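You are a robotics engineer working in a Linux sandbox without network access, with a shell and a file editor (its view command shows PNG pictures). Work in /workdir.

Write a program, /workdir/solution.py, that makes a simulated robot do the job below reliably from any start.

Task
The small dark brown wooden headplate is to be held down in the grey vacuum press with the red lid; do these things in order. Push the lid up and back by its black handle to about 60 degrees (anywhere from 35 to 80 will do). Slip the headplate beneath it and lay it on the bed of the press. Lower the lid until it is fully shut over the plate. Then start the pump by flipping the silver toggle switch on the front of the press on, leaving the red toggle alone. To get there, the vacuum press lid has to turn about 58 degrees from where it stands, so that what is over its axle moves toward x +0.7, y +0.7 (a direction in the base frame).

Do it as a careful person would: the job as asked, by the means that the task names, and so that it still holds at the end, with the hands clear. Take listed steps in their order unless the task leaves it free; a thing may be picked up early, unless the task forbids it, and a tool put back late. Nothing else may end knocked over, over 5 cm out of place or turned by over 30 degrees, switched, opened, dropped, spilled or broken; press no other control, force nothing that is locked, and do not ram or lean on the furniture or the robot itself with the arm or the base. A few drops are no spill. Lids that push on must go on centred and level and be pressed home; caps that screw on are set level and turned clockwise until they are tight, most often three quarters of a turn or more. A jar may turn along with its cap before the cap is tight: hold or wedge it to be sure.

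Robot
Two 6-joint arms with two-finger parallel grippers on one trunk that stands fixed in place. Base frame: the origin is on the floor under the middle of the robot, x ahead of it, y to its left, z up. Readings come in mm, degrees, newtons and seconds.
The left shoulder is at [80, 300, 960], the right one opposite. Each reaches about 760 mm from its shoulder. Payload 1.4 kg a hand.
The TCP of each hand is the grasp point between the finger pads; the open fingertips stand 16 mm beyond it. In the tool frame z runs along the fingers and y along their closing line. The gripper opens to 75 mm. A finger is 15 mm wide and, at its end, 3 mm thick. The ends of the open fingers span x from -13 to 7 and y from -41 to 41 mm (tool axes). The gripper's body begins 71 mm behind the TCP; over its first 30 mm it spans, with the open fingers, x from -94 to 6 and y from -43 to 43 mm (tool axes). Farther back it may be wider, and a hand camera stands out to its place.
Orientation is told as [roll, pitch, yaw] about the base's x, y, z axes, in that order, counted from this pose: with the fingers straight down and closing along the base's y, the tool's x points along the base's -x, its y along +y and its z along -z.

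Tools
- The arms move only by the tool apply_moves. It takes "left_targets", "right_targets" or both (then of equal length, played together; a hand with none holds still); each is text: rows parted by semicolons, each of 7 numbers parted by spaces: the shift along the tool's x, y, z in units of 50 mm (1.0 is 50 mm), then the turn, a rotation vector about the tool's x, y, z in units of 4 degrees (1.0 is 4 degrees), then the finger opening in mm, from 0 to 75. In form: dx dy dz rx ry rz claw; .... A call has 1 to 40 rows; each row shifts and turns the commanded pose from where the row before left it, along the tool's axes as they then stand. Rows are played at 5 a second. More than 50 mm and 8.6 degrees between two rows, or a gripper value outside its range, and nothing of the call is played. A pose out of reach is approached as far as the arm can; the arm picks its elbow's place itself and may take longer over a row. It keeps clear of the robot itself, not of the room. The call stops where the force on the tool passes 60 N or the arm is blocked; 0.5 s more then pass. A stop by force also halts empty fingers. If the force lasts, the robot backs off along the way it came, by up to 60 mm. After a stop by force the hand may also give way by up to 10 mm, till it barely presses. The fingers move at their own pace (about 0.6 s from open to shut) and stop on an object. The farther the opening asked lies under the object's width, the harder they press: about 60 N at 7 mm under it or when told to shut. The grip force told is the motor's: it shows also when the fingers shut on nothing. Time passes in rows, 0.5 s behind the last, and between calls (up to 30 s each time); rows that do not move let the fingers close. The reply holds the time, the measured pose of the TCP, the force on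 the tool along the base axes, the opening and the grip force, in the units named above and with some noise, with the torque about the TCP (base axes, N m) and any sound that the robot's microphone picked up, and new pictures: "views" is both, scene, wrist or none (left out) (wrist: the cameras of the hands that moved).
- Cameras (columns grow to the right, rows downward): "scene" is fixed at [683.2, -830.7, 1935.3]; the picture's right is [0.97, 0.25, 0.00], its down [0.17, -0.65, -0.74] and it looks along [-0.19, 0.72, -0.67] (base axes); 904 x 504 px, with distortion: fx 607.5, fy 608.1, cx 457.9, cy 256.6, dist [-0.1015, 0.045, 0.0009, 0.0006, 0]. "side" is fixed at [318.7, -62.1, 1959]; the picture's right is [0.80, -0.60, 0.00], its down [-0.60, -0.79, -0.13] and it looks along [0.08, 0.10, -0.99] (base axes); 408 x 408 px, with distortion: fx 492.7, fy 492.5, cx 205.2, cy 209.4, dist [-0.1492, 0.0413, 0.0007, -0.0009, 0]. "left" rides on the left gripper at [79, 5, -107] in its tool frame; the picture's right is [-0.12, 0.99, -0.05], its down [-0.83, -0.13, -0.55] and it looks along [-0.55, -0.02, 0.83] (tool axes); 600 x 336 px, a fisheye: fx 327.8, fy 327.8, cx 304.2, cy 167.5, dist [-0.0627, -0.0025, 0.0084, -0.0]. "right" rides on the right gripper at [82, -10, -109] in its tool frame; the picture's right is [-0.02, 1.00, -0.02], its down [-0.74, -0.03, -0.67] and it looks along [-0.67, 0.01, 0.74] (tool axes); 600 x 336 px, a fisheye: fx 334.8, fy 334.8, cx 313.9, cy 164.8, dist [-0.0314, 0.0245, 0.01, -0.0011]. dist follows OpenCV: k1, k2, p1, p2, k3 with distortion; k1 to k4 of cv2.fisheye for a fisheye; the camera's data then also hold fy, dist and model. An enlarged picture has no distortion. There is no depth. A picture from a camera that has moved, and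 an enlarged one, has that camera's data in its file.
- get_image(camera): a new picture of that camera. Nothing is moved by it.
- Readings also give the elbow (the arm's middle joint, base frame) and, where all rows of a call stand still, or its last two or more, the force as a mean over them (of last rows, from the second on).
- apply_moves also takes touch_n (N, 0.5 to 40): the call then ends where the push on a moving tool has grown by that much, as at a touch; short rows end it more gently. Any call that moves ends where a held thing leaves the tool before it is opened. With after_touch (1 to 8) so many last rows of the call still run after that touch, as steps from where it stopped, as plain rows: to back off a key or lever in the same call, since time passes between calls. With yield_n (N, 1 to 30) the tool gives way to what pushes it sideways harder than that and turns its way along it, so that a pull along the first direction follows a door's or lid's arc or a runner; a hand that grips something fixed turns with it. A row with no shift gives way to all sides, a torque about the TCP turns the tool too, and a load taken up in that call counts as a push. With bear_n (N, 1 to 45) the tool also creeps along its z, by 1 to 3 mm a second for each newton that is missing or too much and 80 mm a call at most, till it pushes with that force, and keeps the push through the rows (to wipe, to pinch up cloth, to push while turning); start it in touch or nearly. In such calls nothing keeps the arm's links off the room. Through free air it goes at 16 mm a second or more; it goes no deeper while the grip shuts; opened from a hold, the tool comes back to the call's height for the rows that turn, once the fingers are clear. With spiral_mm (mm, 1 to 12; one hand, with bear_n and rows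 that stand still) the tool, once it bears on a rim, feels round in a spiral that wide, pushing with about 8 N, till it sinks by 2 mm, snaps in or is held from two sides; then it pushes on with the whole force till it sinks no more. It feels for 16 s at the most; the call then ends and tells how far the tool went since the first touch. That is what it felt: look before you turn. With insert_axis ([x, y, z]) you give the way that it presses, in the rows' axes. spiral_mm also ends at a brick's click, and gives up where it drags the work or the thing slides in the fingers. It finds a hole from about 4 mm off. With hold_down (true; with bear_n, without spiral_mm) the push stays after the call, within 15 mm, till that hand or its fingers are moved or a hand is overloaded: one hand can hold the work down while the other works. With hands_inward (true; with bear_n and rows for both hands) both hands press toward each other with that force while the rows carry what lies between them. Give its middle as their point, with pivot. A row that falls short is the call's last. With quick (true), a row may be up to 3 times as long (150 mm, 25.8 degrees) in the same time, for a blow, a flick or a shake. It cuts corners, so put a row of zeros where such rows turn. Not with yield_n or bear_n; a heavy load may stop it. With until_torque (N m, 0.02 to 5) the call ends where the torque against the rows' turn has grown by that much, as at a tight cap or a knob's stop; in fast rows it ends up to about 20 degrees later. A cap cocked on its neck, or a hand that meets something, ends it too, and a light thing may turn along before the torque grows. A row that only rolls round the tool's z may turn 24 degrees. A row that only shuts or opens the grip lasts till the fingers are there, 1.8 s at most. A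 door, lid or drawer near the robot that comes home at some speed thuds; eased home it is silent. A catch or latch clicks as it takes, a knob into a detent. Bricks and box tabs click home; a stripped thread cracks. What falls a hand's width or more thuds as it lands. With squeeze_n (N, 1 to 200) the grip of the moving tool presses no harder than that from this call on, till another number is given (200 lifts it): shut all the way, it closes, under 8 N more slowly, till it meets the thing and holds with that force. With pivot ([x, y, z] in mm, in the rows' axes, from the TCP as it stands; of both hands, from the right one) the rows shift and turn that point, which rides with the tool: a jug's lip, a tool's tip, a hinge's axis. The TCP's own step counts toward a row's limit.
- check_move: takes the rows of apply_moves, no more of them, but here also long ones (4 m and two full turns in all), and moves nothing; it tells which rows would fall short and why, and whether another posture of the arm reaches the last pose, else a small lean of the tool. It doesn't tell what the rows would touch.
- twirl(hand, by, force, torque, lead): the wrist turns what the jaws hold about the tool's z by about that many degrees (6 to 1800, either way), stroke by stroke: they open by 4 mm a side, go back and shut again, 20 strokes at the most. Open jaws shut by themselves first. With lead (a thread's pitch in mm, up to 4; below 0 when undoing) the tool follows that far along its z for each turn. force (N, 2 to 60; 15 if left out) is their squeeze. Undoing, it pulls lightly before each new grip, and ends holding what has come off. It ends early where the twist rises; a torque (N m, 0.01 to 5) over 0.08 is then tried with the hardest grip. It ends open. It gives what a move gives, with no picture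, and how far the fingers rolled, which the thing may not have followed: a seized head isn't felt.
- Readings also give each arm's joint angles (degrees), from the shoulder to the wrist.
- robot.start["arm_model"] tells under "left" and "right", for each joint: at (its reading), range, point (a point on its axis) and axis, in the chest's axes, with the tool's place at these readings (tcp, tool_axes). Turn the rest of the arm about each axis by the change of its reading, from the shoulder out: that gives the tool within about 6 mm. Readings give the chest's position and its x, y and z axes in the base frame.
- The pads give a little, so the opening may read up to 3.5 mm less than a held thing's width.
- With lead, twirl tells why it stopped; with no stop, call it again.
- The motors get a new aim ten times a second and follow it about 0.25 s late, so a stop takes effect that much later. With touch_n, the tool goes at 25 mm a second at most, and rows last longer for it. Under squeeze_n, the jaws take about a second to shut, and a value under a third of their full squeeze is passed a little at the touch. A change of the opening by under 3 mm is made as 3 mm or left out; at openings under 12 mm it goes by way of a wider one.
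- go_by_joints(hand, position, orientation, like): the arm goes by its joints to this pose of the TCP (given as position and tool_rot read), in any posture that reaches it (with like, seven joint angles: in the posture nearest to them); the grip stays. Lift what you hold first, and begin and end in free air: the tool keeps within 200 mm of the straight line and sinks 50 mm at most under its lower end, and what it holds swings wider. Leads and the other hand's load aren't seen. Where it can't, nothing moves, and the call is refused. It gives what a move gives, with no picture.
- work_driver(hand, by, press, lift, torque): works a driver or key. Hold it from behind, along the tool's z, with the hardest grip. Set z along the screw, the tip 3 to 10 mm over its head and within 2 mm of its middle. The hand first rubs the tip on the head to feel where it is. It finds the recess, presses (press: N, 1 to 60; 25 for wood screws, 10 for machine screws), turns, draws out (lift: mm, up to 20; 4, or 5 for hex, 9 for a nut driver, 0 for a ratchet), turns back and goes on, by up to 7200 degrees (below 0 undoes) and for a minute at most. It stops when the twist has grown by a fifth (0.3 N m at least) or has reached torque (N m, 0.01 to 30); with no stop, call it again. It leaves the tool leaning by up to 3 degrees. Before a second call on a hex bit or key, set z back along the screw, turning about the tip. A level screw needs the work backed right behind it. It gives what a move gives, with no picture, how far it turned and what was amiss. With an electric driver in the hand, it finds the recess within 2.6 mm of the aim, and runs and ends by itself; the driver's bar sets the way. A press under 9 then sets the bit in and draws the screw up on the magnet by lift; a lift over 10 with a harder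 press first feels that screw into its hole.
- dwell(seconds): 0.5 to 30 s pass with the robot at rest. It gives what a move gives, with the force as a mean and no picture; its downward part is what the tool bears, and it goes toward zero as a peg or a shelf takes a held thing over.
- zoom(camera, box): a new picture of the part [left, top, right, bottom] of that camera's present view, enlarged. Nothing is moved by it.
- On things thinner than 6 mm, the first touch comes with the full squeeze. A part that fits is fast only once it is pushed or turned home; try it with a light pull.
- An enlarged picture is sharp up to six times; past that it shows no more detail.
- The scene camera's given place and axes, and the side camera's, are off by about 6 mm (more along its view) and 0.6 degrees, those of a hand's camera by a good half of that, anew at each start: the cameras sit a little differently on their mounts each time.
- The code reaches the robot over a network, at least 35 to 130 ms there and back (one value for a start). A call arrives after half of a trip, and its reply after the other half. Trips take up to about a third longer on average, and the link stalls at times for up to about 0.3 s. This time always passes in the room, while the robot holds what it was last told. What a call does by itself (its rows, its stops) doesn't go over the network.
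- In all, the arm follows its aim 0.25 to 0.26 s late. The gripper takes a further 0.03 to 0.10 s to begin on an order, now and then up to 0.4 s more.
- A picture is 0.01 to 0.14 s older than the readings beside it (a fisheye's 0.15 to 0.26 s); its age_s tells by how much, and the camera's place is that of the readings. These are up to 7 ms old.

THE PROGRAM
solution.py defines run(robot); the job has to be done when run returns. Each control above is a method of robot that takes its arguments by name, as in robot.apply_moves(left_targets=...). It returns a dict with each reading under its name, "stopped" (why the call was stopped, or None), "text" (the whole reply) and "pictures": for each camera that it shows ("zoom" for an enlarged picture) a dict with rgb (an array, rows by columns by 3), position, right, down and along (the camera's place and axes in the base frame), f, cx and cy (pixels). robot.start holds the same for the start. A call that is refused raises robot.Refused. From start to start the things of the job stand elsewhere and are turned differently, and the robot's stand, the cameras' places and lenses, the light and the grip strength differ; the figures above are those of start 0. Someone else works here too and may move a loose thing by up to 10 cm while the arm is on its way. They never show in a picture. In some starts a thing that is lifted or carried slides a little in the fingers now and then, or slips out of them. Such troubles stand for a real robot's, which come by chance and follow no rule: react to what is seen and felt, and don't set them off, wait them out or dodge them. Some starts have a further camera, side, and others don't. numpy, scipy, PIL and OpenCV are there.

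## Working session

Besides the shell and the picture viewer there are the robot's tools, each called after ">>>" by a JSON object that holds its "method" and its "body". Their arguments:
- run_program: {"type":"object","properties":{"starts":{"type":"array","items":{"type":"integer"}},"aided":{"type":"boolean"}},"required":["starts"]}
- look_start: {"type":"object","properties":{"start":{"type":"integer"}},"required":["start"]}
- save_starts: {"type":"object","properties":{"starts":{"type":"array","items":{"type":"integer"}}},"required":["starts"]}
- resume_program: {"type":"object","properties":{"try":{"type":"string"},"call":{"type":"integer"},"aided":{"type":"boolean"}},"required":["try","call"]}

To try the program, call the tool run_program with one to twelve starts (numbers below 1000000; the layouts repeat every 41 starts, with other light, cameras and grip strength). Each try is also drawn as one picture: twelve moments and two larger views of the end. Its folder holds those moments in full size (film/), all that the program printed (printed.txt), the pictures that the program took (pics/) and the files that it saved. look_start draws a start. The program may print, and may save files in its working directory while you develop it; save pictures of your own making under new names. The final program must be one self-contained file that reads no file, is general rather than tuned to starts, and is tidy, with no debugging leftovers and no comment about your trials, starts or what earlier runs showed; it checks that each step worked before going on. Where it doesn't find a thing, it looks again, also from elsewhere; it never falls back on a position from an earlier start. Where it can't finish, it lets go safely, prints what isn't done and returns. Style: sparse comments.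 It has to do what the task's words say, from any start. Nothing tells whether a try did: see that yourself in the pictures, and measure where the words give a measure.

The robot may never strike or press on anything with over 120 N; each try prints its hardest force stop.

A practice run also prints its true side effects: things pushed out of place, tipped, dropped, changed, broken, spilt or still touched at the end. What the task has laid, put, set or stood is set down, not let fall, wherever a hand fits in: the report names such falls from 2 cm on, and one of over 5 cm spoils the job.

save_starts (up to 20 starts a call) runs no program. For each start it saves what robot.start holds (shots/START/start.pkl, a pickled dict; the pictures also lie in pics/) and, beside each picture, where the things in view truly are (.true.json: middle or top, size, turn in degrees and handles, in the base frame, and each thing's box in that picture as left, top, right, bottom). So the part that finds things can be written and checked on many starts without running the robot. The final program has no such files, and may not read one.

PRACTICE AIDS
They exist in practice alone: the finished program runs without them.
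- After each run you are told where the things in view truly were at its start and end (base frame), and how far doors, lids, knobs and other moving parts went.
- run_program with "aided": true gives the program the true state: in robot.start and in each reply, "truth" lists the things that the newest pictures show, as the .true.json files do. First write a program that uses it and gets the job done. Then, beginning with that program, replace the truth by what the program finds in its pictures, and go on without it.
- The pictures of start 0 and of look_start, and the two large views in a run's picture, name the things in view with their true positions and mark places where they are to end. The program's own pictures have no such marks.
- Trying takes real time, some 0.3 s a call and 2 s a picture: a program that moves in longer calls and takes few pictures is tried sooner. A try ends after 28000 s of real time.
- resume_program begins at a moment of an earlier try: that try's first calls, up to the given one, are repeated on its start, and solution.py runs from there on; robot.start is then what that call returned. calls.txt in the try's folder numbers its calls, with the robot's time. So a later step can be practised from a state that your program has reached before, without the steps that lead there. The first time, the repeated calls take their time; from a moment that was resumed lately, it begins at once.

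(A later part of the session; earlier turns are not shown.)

```bash
cd /workdir && cat mk && wc -l src/*.py && cat src/a_geom.py src/b_kin.py src/c_model.py
```

```text
python build.py a_geom b_kin c_model d_fit e_see f_arm g_cell h_plan i_job $1
  138 src/a_geom.py
   63 src/b_kin.py
  198 src/c_model.py
  246 src/d_fit.py
  126 src/e_see.py
  165 src/f_arm.py
  206 src/g_cell.py
  165 src/h_plan.py
  275 src/i_job.py
   58 src/x0.py
   37 src/x1.py
   19 src/x2.py
   19 src/x3.py
   27 src/x4.py
   35 src/y1.py
   73 src/z_dbg.py
 1850 total
import collections
import itertools

import cv2
import numpy as np
from scipy.optimize import least_squares
from scipy.spatial.transform import Rotation

EX, EY, EZ = np.eye(3)


def unit(v):
    v = np.asarray(v, float)
    return v / np.maximum(np.linalg.norm(v, axis=-1, keepdims=True), 1e-12)


def turn(axis, degrees):
    """Rotation matrices about x, y or z (0, 1, 2), for one angle or an array."""
    a = np.radians(np.asarray(degrees, float))
    i, j = (axis + 1) % 3, (axis + 2) % 3
    m = np.zeros(a.shape + (3, 3))
    m[..., axis, axis] = 1
    m[..., i, i] = m[..., j, j] = np.cos(a)
    m[..., j, i] = np.sin(a)
    m[..., i, j] = -np.sin(a)
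    return m


def frame(rot=np.eye(3), at=(0, 0, 0)):
    rot, at = np.asarray(rot, float), np.asarray(at, float)
    t = np.zeros(np.broadcast_shapes(rot.shape[:-2], at.shape[:-1]) + (4, 4))
    t[..., :3, :3], t[..., :3, 3], t[..., 3, 3] = rot, at, 1
    return t


def shift(x, y, z):
    return frame(at=(x, y, z))


def inv(t):
    rot = np.swapaxes(t[..., :3, :3], -1, -2)
    return frame(rot, -(rot @ t[..., :3, 3:])[..., 0])


def carry(t, points):
    points = np.asarray(points, float)
    if points.ndim == 1:
        return t[..., :3, :3] @ points + t[..., :3, 3]
    return points @ np.swapaxes(t[..., :3, :3], -1, -2) + t[..., None, :3, 3]


def from_step(step):
    """Frame from a shift (mm) and a rotation vector (degrees)."""
    return frame(cv2.Rodrigues(np.radians(np.asarray(step[3:], float)))[0], step[:3])


def to_step(t):
    return np.r_[t[:3, 3], Rotation.from_matrix(t[:3, :3]).as_rotvec(degrees=True)]


def between(a, b, share):
    return a @ from_step(to_step(inv(a) @ b) * share)


def heading(t):
    return np.degrees(np.arctan2(t[1, 0], t[0, 0]))


def tones(rgb):
    """Log brightness, redness and yellowness: steps in them don't depend on the light."""
    r, g, b = np.moveaxis(np.asarray(rgb, np.float32) + 15, -1, 0)
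    return np.stack([0.6 * np.log(r + g), 1.5 * np.log(r / g), 1.2 * np.log(g / b)], -1)


def sample(image, pixels):
    at = np.asarray(pixels, np.float32)
    return cv2.remap(image, at[..., 0], at[..., 1], cv2.INTER_LINEAR, borderMode=cv2.BORDER_REPLICATE)


class View:
    """A picture with its lens and the pose of its camera."""

    def __init__(self, picture):
        self.rgb = np.ascontiguousarray(picture["rgb"], np.uint8)
        self.size = np.array(self.rgb.shape[1::-1])
        axes = np.column_stack([picture[k] for k in ("right", "down", "along")])
        self.pose = frame(Rotation.from_matrix(axes).as_matrix(), picture["position"])
        self.focal = np.array([picture["f"], picture.get("fy") or picture["f"]], float)
        self.centre = np.array([picture["cx"], picture["cy"]], float)
        self.fisheye = picture.get("model") == "fisheye"
        dist = picture.get("dist")
        self.dist = np.r_[[] if dist is None else dist, np.zeros(5)][:5]
        self.smooth = cv2.GaussianBlur(self.rgb.astype(np.float32), (0, 0), 0.6)
        self.hidden = np.zeros(self.rgb.shape[:2], np.uint8)
        self.gradients = {}

    def pixels(self, points):
        """Pixels of points given in the camera's frame."""
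        x, y, z = np.moveaxis(np.asarray(points, float), -1, 0)
        k = self.dist
        if self.fisheye:
            r = np.maximum(np.hypot(x, y), 1e-9)
            a = np.minimum(np.arctan2(r, z), 1.5)
            s = a * (1 + k[0] * a**2 + k[1] * a**4 + k[2] * a**6 + k[3] * a**8) / r
            u, v = x * s, y * s
        else:
            z = np.maximum(z, 0.6 * np.hypot(x, y) + 1e-6)
            x, y = x / z, y / z
            r2 = x * x + y * y
            s = 1 + k[0] * r2 + k[1] * r2**2 + k[4] * r2**3
            u = x * s + 2 * k[2] * x * y + k[3] * (r2 + 2 * x * x)
            v = y * s + k[2] * (r2 + 2 * y * y) + 2 * k[3] * x * y
        return np.stack([u, v], -1) * self.focal + self.centre

    def rays(self, pixels):
        """Unit rays, in the camera's frame, through pixels."""
        flat = ((np.asarray(pixels, float) - self.centre) / self.focal).reshape(-1, 1, 2)
        if self.fisheye:
            flat = cv2.fisheye.undistortPoints(flat, np.eye(3), self.dist[:4])
        else:
            flat = cv2.undistortPoints(flat, np.eye(3), self.dist)
        return unit(np.c_[flat[:, 0], np.ones(len(flat))])

    def holds(self, pixels, border=0):
        return np.all((pixels >= border) & (pixels <= self.size - 1 - border), -1)

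    def gradient(self, blur):
        if blur not in self.gradients:
            tone = cv2.GaussianBlur(tones(self.smooth), (0, 0), blur) * (2.5 * blur)
            self.gradients[blur] = np.concatenate(np.gradient(tone, axis=(1, 0)), -1)
        return self.gradients[blur]

    def hide(self, centres, radii):
        """Masks the hull of spheres given in the camera's frame."""
        around = unit(list(itertools.product((-1, 0, 1), repeat=3)))
        points = (centres[:, None] + radii[:, None, None] * around).reshape(-1, 3)
        if (points[:, 2] > 0).all():
            cv2.fillConvexPoly(self.hidden, cv2.convexHull(self.pixels(points).astype(np.int32)), 255)
from a_geom import *  # build


class Chain:
    """Kinematics of one arm. Joints: swing, three pitches, wrist lean, wrist roll."""

    def __init__(self, model, chest):
        points = np.array(model["point"], float)[[0, 1, 3, 4, 5, 6]] + chest
        axes = np.array(model["axis"], float)[[0, 1, 3, 4, 5, 6]]
        tool = frame(np.array(model["tool_axes"]).T, np.array(model["tcp"]) + chest)
        self.sign = np.array([axes[0, 2], 1, 1, 1, axes[0, 2], axes[0, 2]]).round()
        q = self.from_reading(model["at"])
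        ends = [self.from_reading(end) for end in np.array(model["range"]).T]
        self.low, self.high = np.minimum(*ends), np.maximum(*ends)
        self.base = np.r_[points[0, :2], points[1, 2]]
        wrist = points[4] + axes[4] * (axes[4] @ (points[5] - points[4]))
        self.out = np.linalg.norm(points[1] - self.base)
        self.upper, self.fore = np.linalg.norm(np.diff(points[1:4], axis=0), axis=1)
        self.neck = np.linalg.norm(wrist - points[3])
        fore = turn(2, -q[0]) @ (points[3] - points[2])
        self.crook = np.degrees(np.arctan2(fore[0], fore[2])) - q[1] - q[2]
        self.hand = -carry(inv(tool), wrist)

    def from_reading(self, angles):
        return (np.array(angles, float)[[0, 1, 3, 4, 5, 6]] - [0, 0, 0, 0, 90, 0]) * self.sign

    def links(self, q):
        """Frames of upper arm, forearm, wrist housing, wrist and tool."""
        q = np.asarray(q, float)
        swing = turn(2, q[..., 0])
        pitch = np.cumsum(q[..., 1:4], -1)
        upper = swing @ turn(1, pitch[..., 0])
        fore = swing @ turn(1, pitch[..., 1] + self.crook)
        neck = swing @ turn(1, pitch[..., 2])
        tool = neck @ turn(0, q[..., 4]) @ turn(2, q[..., 5])
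        shoulder = self.base + self.out * swing[..., 0]
        elbow = shoulder + self.upper * upper[..., 2]
        knuckle = elbow + self.fore * fore[..., 2]
        wrist = knuckle + self.neck * neck[..., 2]
        return (frame(upper, shoulder), frame(fore, elbow), frame(neck, knuckle),
                frame(tool, wrist + tool @ self.hand))

    def tool(self, q):
        return self.links(q)[-1]

    def solve(self, tool):
        """Joint angles for tool poses, and the degrees left to the nearest joint limit."""
        rot = tool[..., :3, :3]
        wrist = tool[..., :3, 3] - rot @ self.hand - self.base
        swing = np.degrees(np.arctan2(wrist[..., 1], wrist[..., 0]))
        m = turn(2, -swing) @ rot
        lean = np.arcsin(np.clip(-m[..., 1, 2], -1, 1))
        pitch = (np.arctan2(m[..., 0, 2], m[..., 2, 2]) + 0.7) % (2 * np.pi) - 0.7
        roll = np.arctan2(m[..., 1, 0], m[..., 1, 1])
        r = np.hypot(wrist[..., 0], wrist[..., 1]) - self.out - self.neck * np.sin(pitch)
        z = wrist[..., 2] - self.neck * np.cos(pitch)
        cos = (r * r + z * z - self.upper**2 - self.fore**2) / (2 * self.upper * self.fore)
        bend = np.arccos(np.clip(cos, -1, 1))
        lift = np.arctan2(r, z) - np.arctan2(self.fore * np.sin(bend), self.upper + self.fore * np.cos(bend))
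        q = np.degrees(np.stack([np.radians(swing), lift, bend, pitch - lift - bend, lean, roll], -1))
        q += np.array([0, 0, -1, 1, 0, 0]) * self.crook
        spare = np.minimum(q - self.low, self.high - q).min(-1)
        return q, np.minimum(spare, (1 - cos) * 100)
from b_kin import *  # build

# Press frame: origin in the middle of the bed, x toward the hinge, y to the left, z up.
BENCH_Z = -114.0
LID_HALF = np.array([120.0, 165.0])
BED_HALF = np.array([90.0, 130.0])
RIM_TOP, LID_TOP = 28.8, 33.8
HINGE = np.array([124.0, 0.0, 28.0])
BAR = np.array([-100.0, 0.0, 68.0])
POST = 35.0
PUMP = np.array([-132.0, 130.0, -62.0])
VENT = np.array([-132.0, 50.0, -62.0])
GAUGE = np.array([-141.0, -50.0, -65.0])
LEVER_ENDS = np.array([[0, 0, 0], [-28.5, 0, 0]])
LEVER_TIP = np.array([-25.0, 0.0, 0.0])
THROW = 25.0
PLATE_HALF = np.array([65.0, 30.0, 7.0])
WIDE = 75.0

# Keep-out boxes (low corner, high corner) in the frames of press, lid and robot.
BENCH_BOX = ((-190, -2000, -260), (700, 350, BENCH_Z))
LITTER_BOX = ((-190, -400, BENCH_Z), (200, 350, BENCH_Z + 16))
FLANGE_BOX = ((-131, -199, BENCH_Z), (131, 199, BENCH_Z + 5))
BODY_BOX = ((-132, -179, BENCH_Z), (130, 179, 0))
PUMP_BOX = ((-162, 125, -80), (-130, 135, -44))
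BOARD_BOX = ((200, -2000, BENCH_Z), (236, 335, 86))
OUTLET_BOX = ((165, -150, -10), (200, -62, 86))
ROOM_BOXES = [
    BENCH_BOX,
    FLANGE_BOX,
    BODY_BOX,
    ((-162, 45, -80), (-130, 55, -44)),
    ((-143, -85, -100), (-130, -15, -30)),
    BOARD_BOX,
    OUTLET_BOX,
    ((200, 283, 86), (236, 318, 1500)),
    ((270, -2000, BENCH_Z), (700, 100, 450)),
    ((-130, -2000, BENCH_Z), (200, -385, 50)),
]
RIM_BOXES = [((-120, -165, -3.7), (-106, 165, RIM_TOP)), ((106, -165, -3.7), (120, 165, RIM_TOP)),
             ((-120, -165, -3.7), (120, -151, RIM_TOP)), ((-120, 151, -3.7), (120, 165, RIM_TOP))]
LID_BOX = ((-120, -165, RIM_TOP), (120, 165, LID_TOP))
DIAPHRAGM_BOX = ((-104, -148, 22), (104, 148, RIM_TOP))
HANDLE_BOX = ((-105, -43, LID_TOP), (-95, 43, 73))
TRUNK_BOXES = [
    ((-75, -430, 0), (165, 430, 852)),
    ((-85, -35, 850), (-15, 35, 1700)),
    ((-130, -100, 1480), (90, 100, 1750)),
]

# The arm as spheres (x, y, z, radius) in the frames of its links.
UPPER_BALLS = [(0, 0, z, 38) for z in (0, 50, 100, 150, 200)] + [(0, 0, 264, 55)]
FORE_BALLS = [(-50, 0, 25, 48)] + [(-58 + 58 * s, 0, 14 + 238 * s, 35) for s in (0.25, 0.4, 0.55, 0.7, 0.85)]
NECK_BALLS = [(0, 0, 0, 45), (-40, 0, 38, 30), (-50, 0, 74, 33), (-74, 0, 74, 34)]
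HAND_BALLS = ([(x, y, -72, 17) for x in (-80, -44, -8) for y in (-29, 0, 29)] + [(-85, 0, -98, 18)]
              + [(-44, 0, z, 32) for z in (-100, -125, -150, -178)] + [(x, 0, -120, 10) for x in (5, 30, 55)])
FINGER_BALLS = [(-2.5, 2, 13.5, 2.5), (4.5, 2, 13.5, 2.5), (-13, 3.5, 2, 3.5), (3, 4, 2, 4), (-24, 5, -10, 5),
                (1, 6, -10, 6), (-36, 8, -24, 8), (-1, 8, -24, 8), (-50, 14, -38, 12), (-27, 13, -38, 13),
                (-5, 13, -38, 12), (-68, 20, -47, 11), (-87, 20, -50, 11), (-2, 20, -52, 11), (-35, 20, -52, 11)]
PLATE_BALLS = [(x, y, 0, 8) for x in range(-60, 61, 20) for y in (-25, 0, 25) if y or abs(x) == 60]


def lid_frame(angle):
    return frame(at=HINGE) @ frame(turn(1, angle)) @ frame(at=-HINGE)


def lever_frame(angle, pivot=PUMP):
    return frame(turn(1, angle), pivot)


def hand_balls(lens, gap, load=None, slack=0.0):
    """Spheres of the hand. Fingers and load are shrunk by slack: they may come that much closer to things."""
    finger = np.array(FINGER_BALLS) + [0, gap / 2, 0, -slack]
    parts = [HAND_BALLS, [np.r_[carry(lens, -12 * EZ), 21]], finger, finger * [1, -1, 1, 1]]
    if load is not None:
        plate = np.array(PLATE_BALLS, float)
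        parts.append(np.c_[carry(load, plate[:, :3]), plate[:, 3] - slack])
    return np.vstack(parts)


def finger_distance(points, gap):
    """Distance of points, in the tool frame, from the wedge that the fingers sweep as they close."""
    x, y, z = np.moveaxis(points, -1, 0)
    thick = np.interp(z, (-50, -12, 14), (23, 7.3, 2.7))
    return np.max([x - 7, z - 16, 0.72 * (z - 16) - 0.69 * (x + 5.5), np.abs(y) - gap / 2 - thick], 0)


def arm_balls(chain, q, hand):
    parts = [np.array(b, float) for b in (UPPER_BALLS, FORE_BALLS, NECK_BALLS, hand)]
    centres = np.concatenate([carry(t, b[:, :3]) for t, b in zip(chain.links(q), parts)], -2)
    return centres, np.vstack(parts)[:, 3]


def box_distance(points, box):
    low, high = np.array(box, float)
    x, y, z = (np.abs(points[..., i] - (low[i] + high[i]) / 2) - (high[i] - low[i]) / 2 for i in range(3))
    outside = np.sqrt(np.maximum(x, 0)**2 + np.maximum(y, 0)**2 + np.maximum(z, 0)**2)
    return outside + np.minimum(np.maximum(np.maximum(x, y), z), 0)


def ball_gaps(a, a_radii, b, b_radii):
    square = (a * a).sum(-1)[..., :, None] + (b * b).sum(-1)[..., None, :] - 2 * a @ np.swapaxes(b, -1, -2)
    return (np.sqrt(np.maximum(square, 0)) - a_radii[:, None] - b_radii).min((-1, -2))


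class Space:
    """Clearance of one arm from the room, the robot and the other arm."""

    def __init__(self, chain, hand, boxes, other=None):
        self.chain, self.hand, self.boxes, self.other = chain, hand, boxes, other

    def clearance(self, q):
        centres, radii = arm_balls(self.chain, q, self.hand)
        links = len(UPPER_BALLS) + len(FORE_BALLS) - 2
        tip = len(radii) - len(self.hand)
        least = ball_gaps(centres[..., :links, :], radii[:links], centres[..., tip:, :], radii[tip:]) + 15
        centres, radii = centres[..., 2:, :], radii[2:]
        for pose, boxes in self.boxes + [(np.eye(4), TRUNK_BOXES)]:
            local = carry(inv(pose), centres)
            for box in boxes:
                least = np.minimum(least, (box_distance(local, box) - radii).min(-1))
        if self.other is not None:
            least = np.minimum(least, ball_gaps(centres, radii, *self.other) - 15)
        return least

    def usable(self, q):
        """Whether the joints are off their limits and the singular postures."""
        q = np.asarray(q)
        spare = np.minimum(q - self.chain.low, self.chain.high - q).min(-1)
        wrist = carry(self.chain.tool(q), -self.chain.hand) - self.chain.base
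        ahead = (wrist * turn(2, q[..., 0])[..., 0]).sum(-1)
        bent = q[..., 2] + self.chain.crook > 8
        return (spare > 0.5) & (q[..., 1] > -42) & bent & (np.abs(q[..., 4]) < 80) & (ahead > 100)

    def trace(self, corners, step=18.0):
        """Joint-space polyline, sampled so that no part moves much more than step mm."""
        path = [np.array(corners[:1])]
        for a, b in zip(corners, corners[1:]):
            path.append(np.linspace(a, b, int(self.length([a, b]) / step) + 2)[1:])
        return np.vstack(path)

    @staticmethod
    def length(corners):
        return np.linalg.norm(np.diff(corners, axis=0) * [9, 8, 7, 4.5, 3.5, 2.5], axis=1).sum()

    def route(self, start, goal, margin=30.0, allowed=None):
        """Short clear path in joint space, or None. The margin tapers to that of the two ends."""
        ends = np.array([start, goal])
        end_clear = self.clearance(ends)
        rng = np.random.default_rng(0)

        def need(q):
            away = np.linalg.norm((q[:, None] - ends) * [9, 8, 7, 4.5, 3.5, 2.5], axis=-1)
            return np.minimum(margin, (end_clear - 2 + 0.12 * away).min(1))

        def fine(q):
            good = self.usable(q) & (self.clearance(q) >= need(q))
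            return good if allowed is None else good & allowed(self.chain.tool(q))

        def free(a, b):
            q = self.trace([a, b])[1:-1]
            return not len(q) or (fine(q[::4]).all() and fine(q).all())

        if free(start, goal):
            return self.trace([start, goal])
        trees = [[(ends[0], None)], [(ends[1], None)]]
        for attempt in range(700):
            own, far = trees[attempt % 2], trees[1 - attempt % 2]
            share = rng.random()
            q = own[0][0] + share**2 * (far[0][0] - own[0][0]) + rng.normal(size=6) * rng.choice([6, 15, 35])
            if not fine(q[None])[0]:
                continue
            near = min(own, key=lambda node: self.length([node[0], q]))
            if not free(near[0], q):
                continue
            own.append((q, near))
            meet = min(far, key=lambda node: self.length([node[0], q]))
            if free(q, meet[0]):
                halves = []
                for node in (own[-1], meet):
                    halves.append([])
                    while node:
                        halves[-1].append(node[0])
                        node = node[1]
                corners = halves[attempt % 2][::-1] + halves[1 - attempt % 2]
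                return self.trace(self.shorten(corners, free, rng))
        return None

    @staticmethod
    def shorten(corners, free, rng):
        for _ in range(30):
            if len(corners) < 3:
                break
            i, j = np.sort(rng.choice(len(corners) - 1, 2, replace=False))
            a, b = (corners[k] + rng.random() * (corners[k + 1] - corners[k]) for k in (i, j))
            if free(a, b):
                corners = corners[:i + 1] + [a, b] + corners[j + 1:]
        return corners
```

```bash
cd /workdir && cat src/d_fit.py src/e_see.py
```

```text
from c_model import *  # build

RED, MAROON, BLACK, PANEL, GREY = (180, 90, 68), (130, 45, 33), (32, 28, 25), (46, 42, 39), (85, 81, 76)
WOOD, WHITE, WALNUT, STEEL = (145, 100, 53), (200, 175, 140), (76, 51, 37), (130, 112, 92)


class Box:
    def __init__(self, part, box, paint):
        self.part, self.paint = part, paint
        self.low, self.high = np.array(box, float)

    def hit(self, eye, rays):
        rays = np.where(np.abs(rays) < 1e-9, 1e-9, rays)
        a, b = (self.low - eye) / rays, (self.high - eye) / rays
        near, far = np.minimum(a, b).max(1), np.maximum(a, b).min(1)
        return np.where((near < far) & (near > 0), near, np.inf)

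    def edges(self, eye):
        for k in range(3):
            i, j = (k + 1) % 3, (k + 2) % 3
            for a, b in itertools.product((self.low, self.high), repeat=2):
                start = self.low.copy()
                start[i], start[j] = a[i], b[j]
                end = start.copy()
                end[k] = self.high[k]
                facing = (eye - start) * (2 * start - self.low - self.high) > 0
                if facing[i] or facing[j]:
                    yield start, end


class Rod:
    def __init__(self, part, ends, radius, paint):
        self.part, self.paint, self.radius = part, paint, radius
        self.start, self.end = np.array(ends, float)
        self.axis, self.length = unit(self.end - self.start), np.linalg.norm(self.end - self.start)

    def hit(self, eye, rays):
        up, rise = (eye - self.start) @ self.axis, rays @ self.axis + 1e-12
        off, flat = eye - self.start - up * self.axis, rays - rise[:, None] * self.axis
        a, b = (flat * flat).sum(1) + 1e-12, flat @ off
        root = np.sqrt(np.maximum(b * b - a * (off @ off - self.radius**2), 0))
        caps = np.array([-up / rise, (self.length - up) / rise])
        near, far = np.maximum((-b - root) / a, caps.min(0)), np.minimum((root - b) / a, caps.max(0))
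        return np.where((near < far) & (near > 0), near, np.inf)

    def edges(self, eye):
        side = self.radius * unit(np.cross(self.axis, eye - self.start))
        yield self.start + side, self.end + side
        yield self.start - side, self.end - side
        a = np.linspace(0, 2 * np.pi, int(self.radius) + 8)[:, None]
        for centre in (self.start, self.end):
            ring = centre + np.cos(a) * side + np.sin(a) * np.cross(self.axis, side)
            yield from zip(ring, ring[1:])


class Fan:
    """Triangles that share their first corner."""

    def __init__(self, part, corners, paint):
        self.part, self.paint, self.corners = part, paint, np.array(corners, float)

    def hit(self, eye, rays):
        near = np.full(len(rays), np.inf)
        for a, b in self.edges(eye):
            mix = rays @ np.linalg.inv(np.array([self.corners[0], a, b]) - eye)
            inside = (mix > 0).all(1)
            near[inside] = np.minimum(near[inside], 1 / mix[inside].sum(1))
        return near

    def edges(self, eye):
        return zip(self.corners[1:], self.corners[2:])


BACKDROP = [
    Box("press", BENCH_BOX, WOOD),
    Box("press", BOARD_BOX, WOOD),
    Box("press", OUTLET_BOX, None),
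    Box("press", ((-110, -155, -4), (110, 155, 0)), BLACK),
    Rod("press", (GAUGE + 10 * EX, GAUGE), 35, PANEL),
]
PRESS_SOLIDS = [
    Box("press", ((-130.3, -198.5, BENCH_Z), (130.3, 198.5, BENCH_Z + 1.5)), GREY),
    Box("press", ((-130.5, -178, BENCH_Z + 1.5), (130, 178, -3.7)), GREY),
    Box("press", ((-131, -174.6, BENCH_Z + 1.6), (-125, 174.6, -11)), PANEL),
    Rod("press", (GAUGE, GAUGE - 0.2 * EX), 32.8, WHITE),
    Rod("press", carry(lever_frame(-THROW, VENT), LEVER_ENDS), 3.9, MAROON),
] + [Box("press", box, BLACK) for box in RIM_BOXES]
LID_SOLIDS = [Box("lid", LID_BOX, RED), Box("lid", DIAPHRAGM_BOX, RED),
              Rod("lid", (BAR - 42.5 * EY, BAR + 42.5 * EY), 4.7, BLACK)]
LID_SOLIDS += [Rod("lid", ((BAR[0], y, LID_TOP), BAR + y * EY), 3.6, BLACK) for y in (-POST, POST)]
FIXTURES = PRESS_SOLIDS + LID_SOLIDS + BACKDROP
LEVER_SOLID = Rod("lever", LEVER_ENDS, 3.6, STEEL)
PLATE_SOLID = Box("plate", (-PLATE_HALF, PLATE_HALF), WALNUT)
FINGER_OUTLINE = np.array([(7, 0, -63), (7, 23.2, -63), (7, 23.1, -50.3), (7, 7.3, -12), (7, 2.7, 14.2),
                           (7, 0.4, 16), (-5.5, 0, 16), (-42, 2.5, -19), (-75, 4.8, -50)])


def finger_solids(gap):
    return [Fan("hand", (FINGER_OUTLINE + gap / 2 * EY) * [1, side, 1], PANEL) for side in (1, -1)]


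def cast(solids, poses, rays):
    """Distance to, and index of, the first solid along each ray from the camera."""
    local = {part: (inv(t)[:3, 3], rays @ t[:3, :3]) for part, t in poses.items()}
    hits = np.array([s.hit(*local[s.part]) for s in solids])
    return hits.min(0), np.where(np.isfinite(hits.min(0)), hits.argmin(0), -1)


class Outline:
    """The visible edge points of a set of solids, each with the colour step expected across it."""

    def __init__(self, view, traced, others, poses, spacing=6.0, border=4):
        solids = traced + others
        points, tangents, owners = [np.zeros((0, 3))], [np.zeros((0, 3))], []
        for n, solid in enumerate(traced):
            pose = poses[solid.part]
            run = 0.0
            for start, end in solid.edges(inv(pose)[:3, 3]):
                dense = np.linspace(start, end, int(np.linalg.norm(end - start) / 1.5) + 2)
                steps = np.linalg.norm(np.diff(view.pixels(carry(pose, dense)), axis=0), axis=1)
                marks = np.r_[run, run + np.cumsum(steps)]
                run = marks[-1]
                chosen = ((dense[1:] + dense[:-1]) / 2)[np.diff(marks // spacing) > 0]
                points.append(chosen)
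                tangents.append(np.tile(unit(end - start), (len(chosen), 1)))
                owners += [n] * len(chosen)
        self.points, self.owner = np.vstack(points), np.array(owners, int)
        self.part = np.array([s.part for s in solids])[self.owner]
        seen = self.placed(poses)
        pixels = view.pixels(seen)
        along = unit(view.pixels(self.placed(poses, self.points + np.vstack(tangents))) - pixels)
        self.normal = along[:, ::-1] * [1, -1]
        keep = view.holds(pixels, border) & (seen[:, 2] > 15)
        self.step = np.zeros((len(keep), 3))
        if keep.any():
            keep[keep] = sample(view.hidden, pixels[keep][None])[0] == 0
        if keep.any():
            at, normal, depth = pixels[keep], self.normal[keep], np.linalg.norm(seen[keep], axis=1)
            paints = tones([s.paint or [np.nan] * 3 for s in solids] + [WOOD])
            (far_a, a), (far_b, b) = (cast(solids, poses, view.rays(at + d * normal)) for d in (1.5, -1.5))
            self.step[keep] = step = np.nan_to_num(paints[a] - paints[b])
            clear = cast(solids, poses, unit(seen[keep]))[0] > depth - 2.5
            own = (a == self.owner[keep]) | (b == self.owner[keep])
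            keep[keep] = clear & own & (np.linalg.norm(step, axis=1) > 0.2)
        for name in ("points", "owner", "part", "normal", "step"):
            setattr(self, name, getattr(self, name)[keep])
        self.size = np.linalg.norm(self.step, axis=1)
        self.weight = np.minimum(self.size / 0.7, 1)

    def placed(self, poses, points=None):
        points = self.points if points is None else points
        out = np.zeros_like(points)
        for part, pose in poses.items():
            out[self.part == part] = carry(pose, points[self.part == part])
        return out

    def match(self, steps):
        """How well colour steps (..., point, 3) agree with the expected ones, 0 to 1."""
        along = (steps * self.step).sum(-1) / self.size
        likeness = np.maximum(along, 0) / np.sqrt((steps * steps).sum(-1) + 1e-6)
        return np.tanh(2.2 * along / self.size) * likeness**2


class Fit:
    """Lays the edges of the traced solids over a picture. place(p) gives each part's pose in the
    camera's frame, for numbers p that are expected to be 0 with a deviation of 1."""

    def __init__(self, view, traced, others, place, count):
        self.view, self.traced, self.others, self.place = view, traced, others, place
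        self.p, self.spread, self.outline = np.zeros(count), np.eye(count), None
        self.score, self.share, self.found = -np.inf, 0.0, np.zeros(0, bool)
        for p in [self.p] + self.guesses():
            self.refine(p)

    def slopes(self, outline, p):
        seen = outline.placed(self.place(p))
        return seen, np.array([(outline.placed(self.place(p + 0.01 * e)) - seen) / 0.01 for e in np.eye(len(p))])

    def guesses(self):
        """Annealed random search, from blurred edges to sharp ones."""
        view, rng = self.view, np.random.default_rng(1)
        outline = Outline(view, self.traced, self.others, self.place(self.p), 11.0, -25)
        if len(outline.points) < 8:
            return []
        seen, slopes = self.slopes(outline, self.p)
        moves = ((view.pixels(seen + 0.01 * slopes) - view.pixels(seen)) * outline.normal).sum(-1) / 0.01
        stiffness = moves @ moves.T / moves.shape[1]
        cloud = self.p + 1.3 * rng.normal(size=(1500, len(self.p)))
        for blur in (10, 7, 5, 3.5, 2.5):
            pixels = view.pixels(seen + np.tensordot(cloud - self.p, slopes, 1))
            slope = sample(view.gradient(blur), pixels)
            steps = slope[..., :3] * outline.normal[:, :1] + slope[..., 3:] * outline.normal[:, 1:]
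            shown = view.holds(pixels, 2) & (sample(view.hidden, pixels) == 0)
            score = np.where(shown, outline.match(steps), 0.25) @ outline.weight / outline.weight.sum()
            best = cloud[np.argsort(0.003 * (cloud * cloud).sum(1) - score)[:60]]
            jitter = np.linalg.cholesky(np.linalg.inv(4 * np.eye(len(self.p)) + stiffness * (2.2 / blur)**2))
            cloud = np.vstack([best, np.repeat(best, 10, 0) + rng.normal(size=(600, len(self.p))) @ jitter.T])
        picks = []
        for p in best:
            if all((p - other) @ stiffness @ (p - other) > 16 for other in picks):
                picks.append(p)
        return picks[:3]

    def refine(self, p):
        view = self.view
        for round_, reach in enumerate((10, 7, 5, 3, 3)):
            if round_ in (0, 3):
                outline = Outline(view, self.traced, self.others, self.place(p))
                if len(outline.points) < 8:
                    return
            seen, slopes = self.slopes(outline, p)
            pixels = view.pixels(seen)
            offset, strength = self.nearest_edges(outline, pixels, reach)
            moves = (((view.pixels(seen + 0.01 * slopes) - pixels) * outline.normal).sum(-1) / 0.01).T
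            change = np.zeros(len(p))
            for scale in (reach / 2, reach / 3, reach / 4):
                weight = outline.weight * strength / (1 + ((offset - moves @ change) / scale)**2)**2 / 4
                spread = np.linalg.inv(moves.T * weight @ moves + np.eye(len(p)))
                change = spread @ (moves.T @ (weight * offset) - p)
            p = p + change
        found = (np.abs(offset - moves @ change) < 1.6) & (strength > 0.3)
        score = outline.weight @ (found - 0.4) - 0.5 * p @ p
        if score > self.score:
            self.p, self.score, self.spread, self.outline, self.found = p, score, spread, outline, found
            self.share = outline.weight @ found / outline.weight.sum()

    def nearest_edges(self, outline, pixels, reach):
        offsets = np.arange(-reach - 2, reach + 2.1, 0.5)
        at = pixels + offsets[:, None, None] * outline.normal
        across = outline.normal[:, ::-1] * [1.2, -1.2]
        rgb = sum(sample(self.view.smooth, at + k * across) for k in (-1, 0, 1)) / 3
        tone = tones(rgb)
        match = outline.match(tone[8:] - tone[:-8])
        offsets = offsets[4:-4]
        sharp = np.linalg.norm(rgb[6:-2] - rgb[2:-6], axis=-1)
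        pick = (match * np.sqrt(sharp) * np.exp(-0.5 * (offsets[:, None] / reach)**2)).argmax(0)
        near = np.abs(offsets[:, None] - offsets[pick]) <= 1.5
        weight = np.maximum(sharp * near - 0.6 * (sharp * near).max(0), 0) + 1e-9
        return offsets @ weight / weight.sum(0), match[pick, np.arange(len(pick))]

    def support(self, solids):
        """How many edge points of these solids were found, and their share of the visible ones."""
        if self.outline is None:
            return 0, 0.0
        own = np.isin(self.outline.owner, [self.traced.index(s) for s in solids])
        return self.found[own].sum(), self.found[own].sum() / max(own.sum(), 1)
from d_fit import *  # build

HANDS = ("left", "right")
CAMERA_DOUBT = (7, 7, 14, 0.6, 0.6, 0.6)
PRESS_DOUBT = (20, 20, 20, 0.01, 0.01, 4)
ARM_DOUBTS = {"joints": (0.5, 0.5, 0.5, 3.5, 2.5, 3), "stand": (3, 3, 3, 0.5, 0.8, 0.1),
              "lens": (2.5, 2.5, 4.5, 0.3, 0.3, 0.3)}
ARM_DRIFTS = {"joints": (0.12, 0.12, 0.12, 0.3, 0.3, 0.3), "stand": (0.8, 0.8, 0.8, 0, 0, 0)}


class Survey:
    """Kalman estimate of how far the press, the cameras and the joints are from where they are read."""

    def __init__(self):
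        doubts = {"press": PRESS_DOUBT, "scene": CAMERA_DOUBT, "side": CAMERA_DOUBT}
        doubts.update({(hand, kind): d for hand in HANDS for kind, d in ARM_DOUBTS.items()})
        self.slot = {name: slice(6 * n, 6 * n + 6) for n, name in enumerate(doubts)}
        self.cov = np.diag(np.concatenate(list(doubts.values()))**2)
        self.state = np.zeros(len(self.cov))
        self.guess = np.eye(4)

    def error(self, name, state=None):
        return (self.state if state is None else state)[self.slot[name]]

    def press(self, state=None):
        return self.guess @ from_step(self.error("press", state))

    def loosen(self, hand, amount):
        for kind, drift in ARM_DRIFTS.items():
            slot = self.slot[hand, kind]
            self.cov[slot, slot] += amount * np.diag(np.square(drift))

    def modes(self, pose):
        """The six changes of state, one deviation each, that move pose(state)."""
        back = inv(pose(self.state))
        slope = np.array([to_step(pose(self.state + 0.01 * e) @ back) for e in np.eye(len(self.state))]).T / 0.01
        return self.cov @ slope.T @ np.linalg.inv(np.linalg.cholesky(slope @ self.cov @ slope.T)).T

    def learn(self, modes, fit):
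        self.state = self.state + modes @ fit.p[:6]
        self.cov = self.cov - modes @ (np.eye(6) - fit.spread[:6, :6]) @ modes.T


def flatten(view, plane, low, high, cell):
    """The picture seen square-on over part of a plane: tones, their camera points and which are in view."""
    x, y = np.meshgrid(np.arange(low[0], high[0], cell), np.arange(low[1], high[1], cell))
    points = carry(plane, np.stack([x, y, 0 * x], -1))
    pixels = view.pixels(points)
    shown = view.holds(pixels) & (sample(view.hidden, pixels) == 0)
    shown &= unit(points)[..., 2] > (0.2 if view.fisheye else 0.55)
    return tones(sample(view.smooth, pixels)), points, shown


def rectangles(value, shown, half, low, cell, count):
    """Poses and strengths of the rectangles in which value stands out most from all around them."""
    border = 3.5 * cell
    reach = int((np.hypot(*half) + 1.5 * border) / cell)
    grid = np.stack(np.meshgrid(*[np.arange(-reach, reach + 1) * cell] * 2), -1)
    layers = (np.stack([np.ones_like(value), value, value**2], -1) * shown[..., None]).astype(np.float32)

    def patch(mask):
        sums = cv2.filter2D(layers, -1, (mask / mask.sum()).astype(np.float32), borderType=cv2.BORDER_CONSTANT)
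        share = np.maximum(sums[..., 0], 1e-3)
        return share, sums[..., 1] / share, sums[..., 2] / share

    yaws, scores = np.arange(0, 180, 7.5), []
    for yaw in yaws:
        local = grid @ turn(2, yaw)[:2, :2]
        out = np.abs(local) - half
        share, mean, square = patch(out.max(-1) < -cell / 2)
        level = np.sqrt(np.maximum(square - mean**2, 0)) + 0.04
        score = 0
        for k, sign in itertools.product((0, 1), (-1, 1)):
            strip = (out[..., k] > cell / 2) & (out[..., k] < border) & (out[..., 1 - k] < 0)
            seen, around, _ = patch(strip & (sign * local[..., k] > 0))
            score = score + np.sqrt(seen) * np.arcsinh((mean - around) / level) / 4
        scores.append(np.where(share > 0.3, score * np.sqrt(share), 0))
    best, turned, found = np.max(scores, 0), np.argmax(scores, 0), []
    for _ in range(count):
        row, column = np.unravel_index(best.argmax(), best.shape)
        at = (low[0] + column * cell, low[1] + row * cell, 0)
        if best[row, column] > 0.35:
            found.append(frame(turn(2, yaws[turned[row, column]]), at))
        cv2.circle(best, (int(column), int(row)), int(np.mean(half) / cell), 0, -1)
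    return found


def search_press(view, height):
    """Pose of the press, from a red rectangle of the lid's size near the given height, and its score."""
    plane, low, cell = shift(0, 0, height + LID_TOP), (-500, -1400), 10.0
    tone, _, shown = flatten(view, inv(view.pose) @ plane, low, (1200, 1400), cell)
    best = (0.0, None)
    for spot in rectangles(tone @ [0, 1, -0.6], shown, LID_HALF, low, cell, 3):
        for yaw in (0, 180):
            guess = shift(0, 0, height) @ spot @ frame(turn(2, yaw))
            if inv(guess)[0, 3] > 0:
                continue

            def place(p, seen=inv(view.pose) @ guess):
                pose = seen @ from_step(p[:6] * [14, 14, 18, 0.6, 0.6, 4])
                return {"press": pose, "lid": pose @ lid_frame(2 * p[6])}

            fit = Fit(view, PRESS_SOLIDS + LID_SOLIDS, BACKDROP, place, 7)
            if fit.share > 0.5 and fit.score > best[0]:
                pose = view.pose @ place(fit.p)["press"]
                best = (fit.score, frame(turn(2, heading(pose)), pose[:3, 3]))
    return best


def plate_spots(view, poses, inside):
    """Likely poses of the plate, in the press frame, on the bench or (inside) on the bed."""
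    floor, low, high = (0, (-104, -149), (104, 149)) if inside else (BENCH_Z, (-188, -380), (198, 348))
    plane, cell = shift(0, 0, floor + 2 * PLATE_HALF[2]), 4.0
    tone, points, shown = flatten(view, poses["press"] @ plane, low, high, cell)
    points = points.reshape(-1, 3)
    depth, behind = cast(FIXTURES, poses, unit(points))
    ground = [n for n, solid in enumerate(FIXTURES) if solid.paint == (BLACK if inside else WOOD)]
    shown &= ((depth > np.linalg.norm(points, axis=1)) & np.isin(behind, ground)).reshape(shown.shape)
    contrast = unit(tones(WALNUT) - tones(PANEL if inside else WOOD))
    spots = rectangles(tone @ contrast, shown, PLATE_HALF[:2], low, cell, 3)
    return [shift(0, 0, floor + PLATE_HALF[2]) @ spot for spot in spots]


def read_gauge(view, press):
    """How many degrees the gauge's needle stands from its zero, or None if it isn't made out."""
    return None
```

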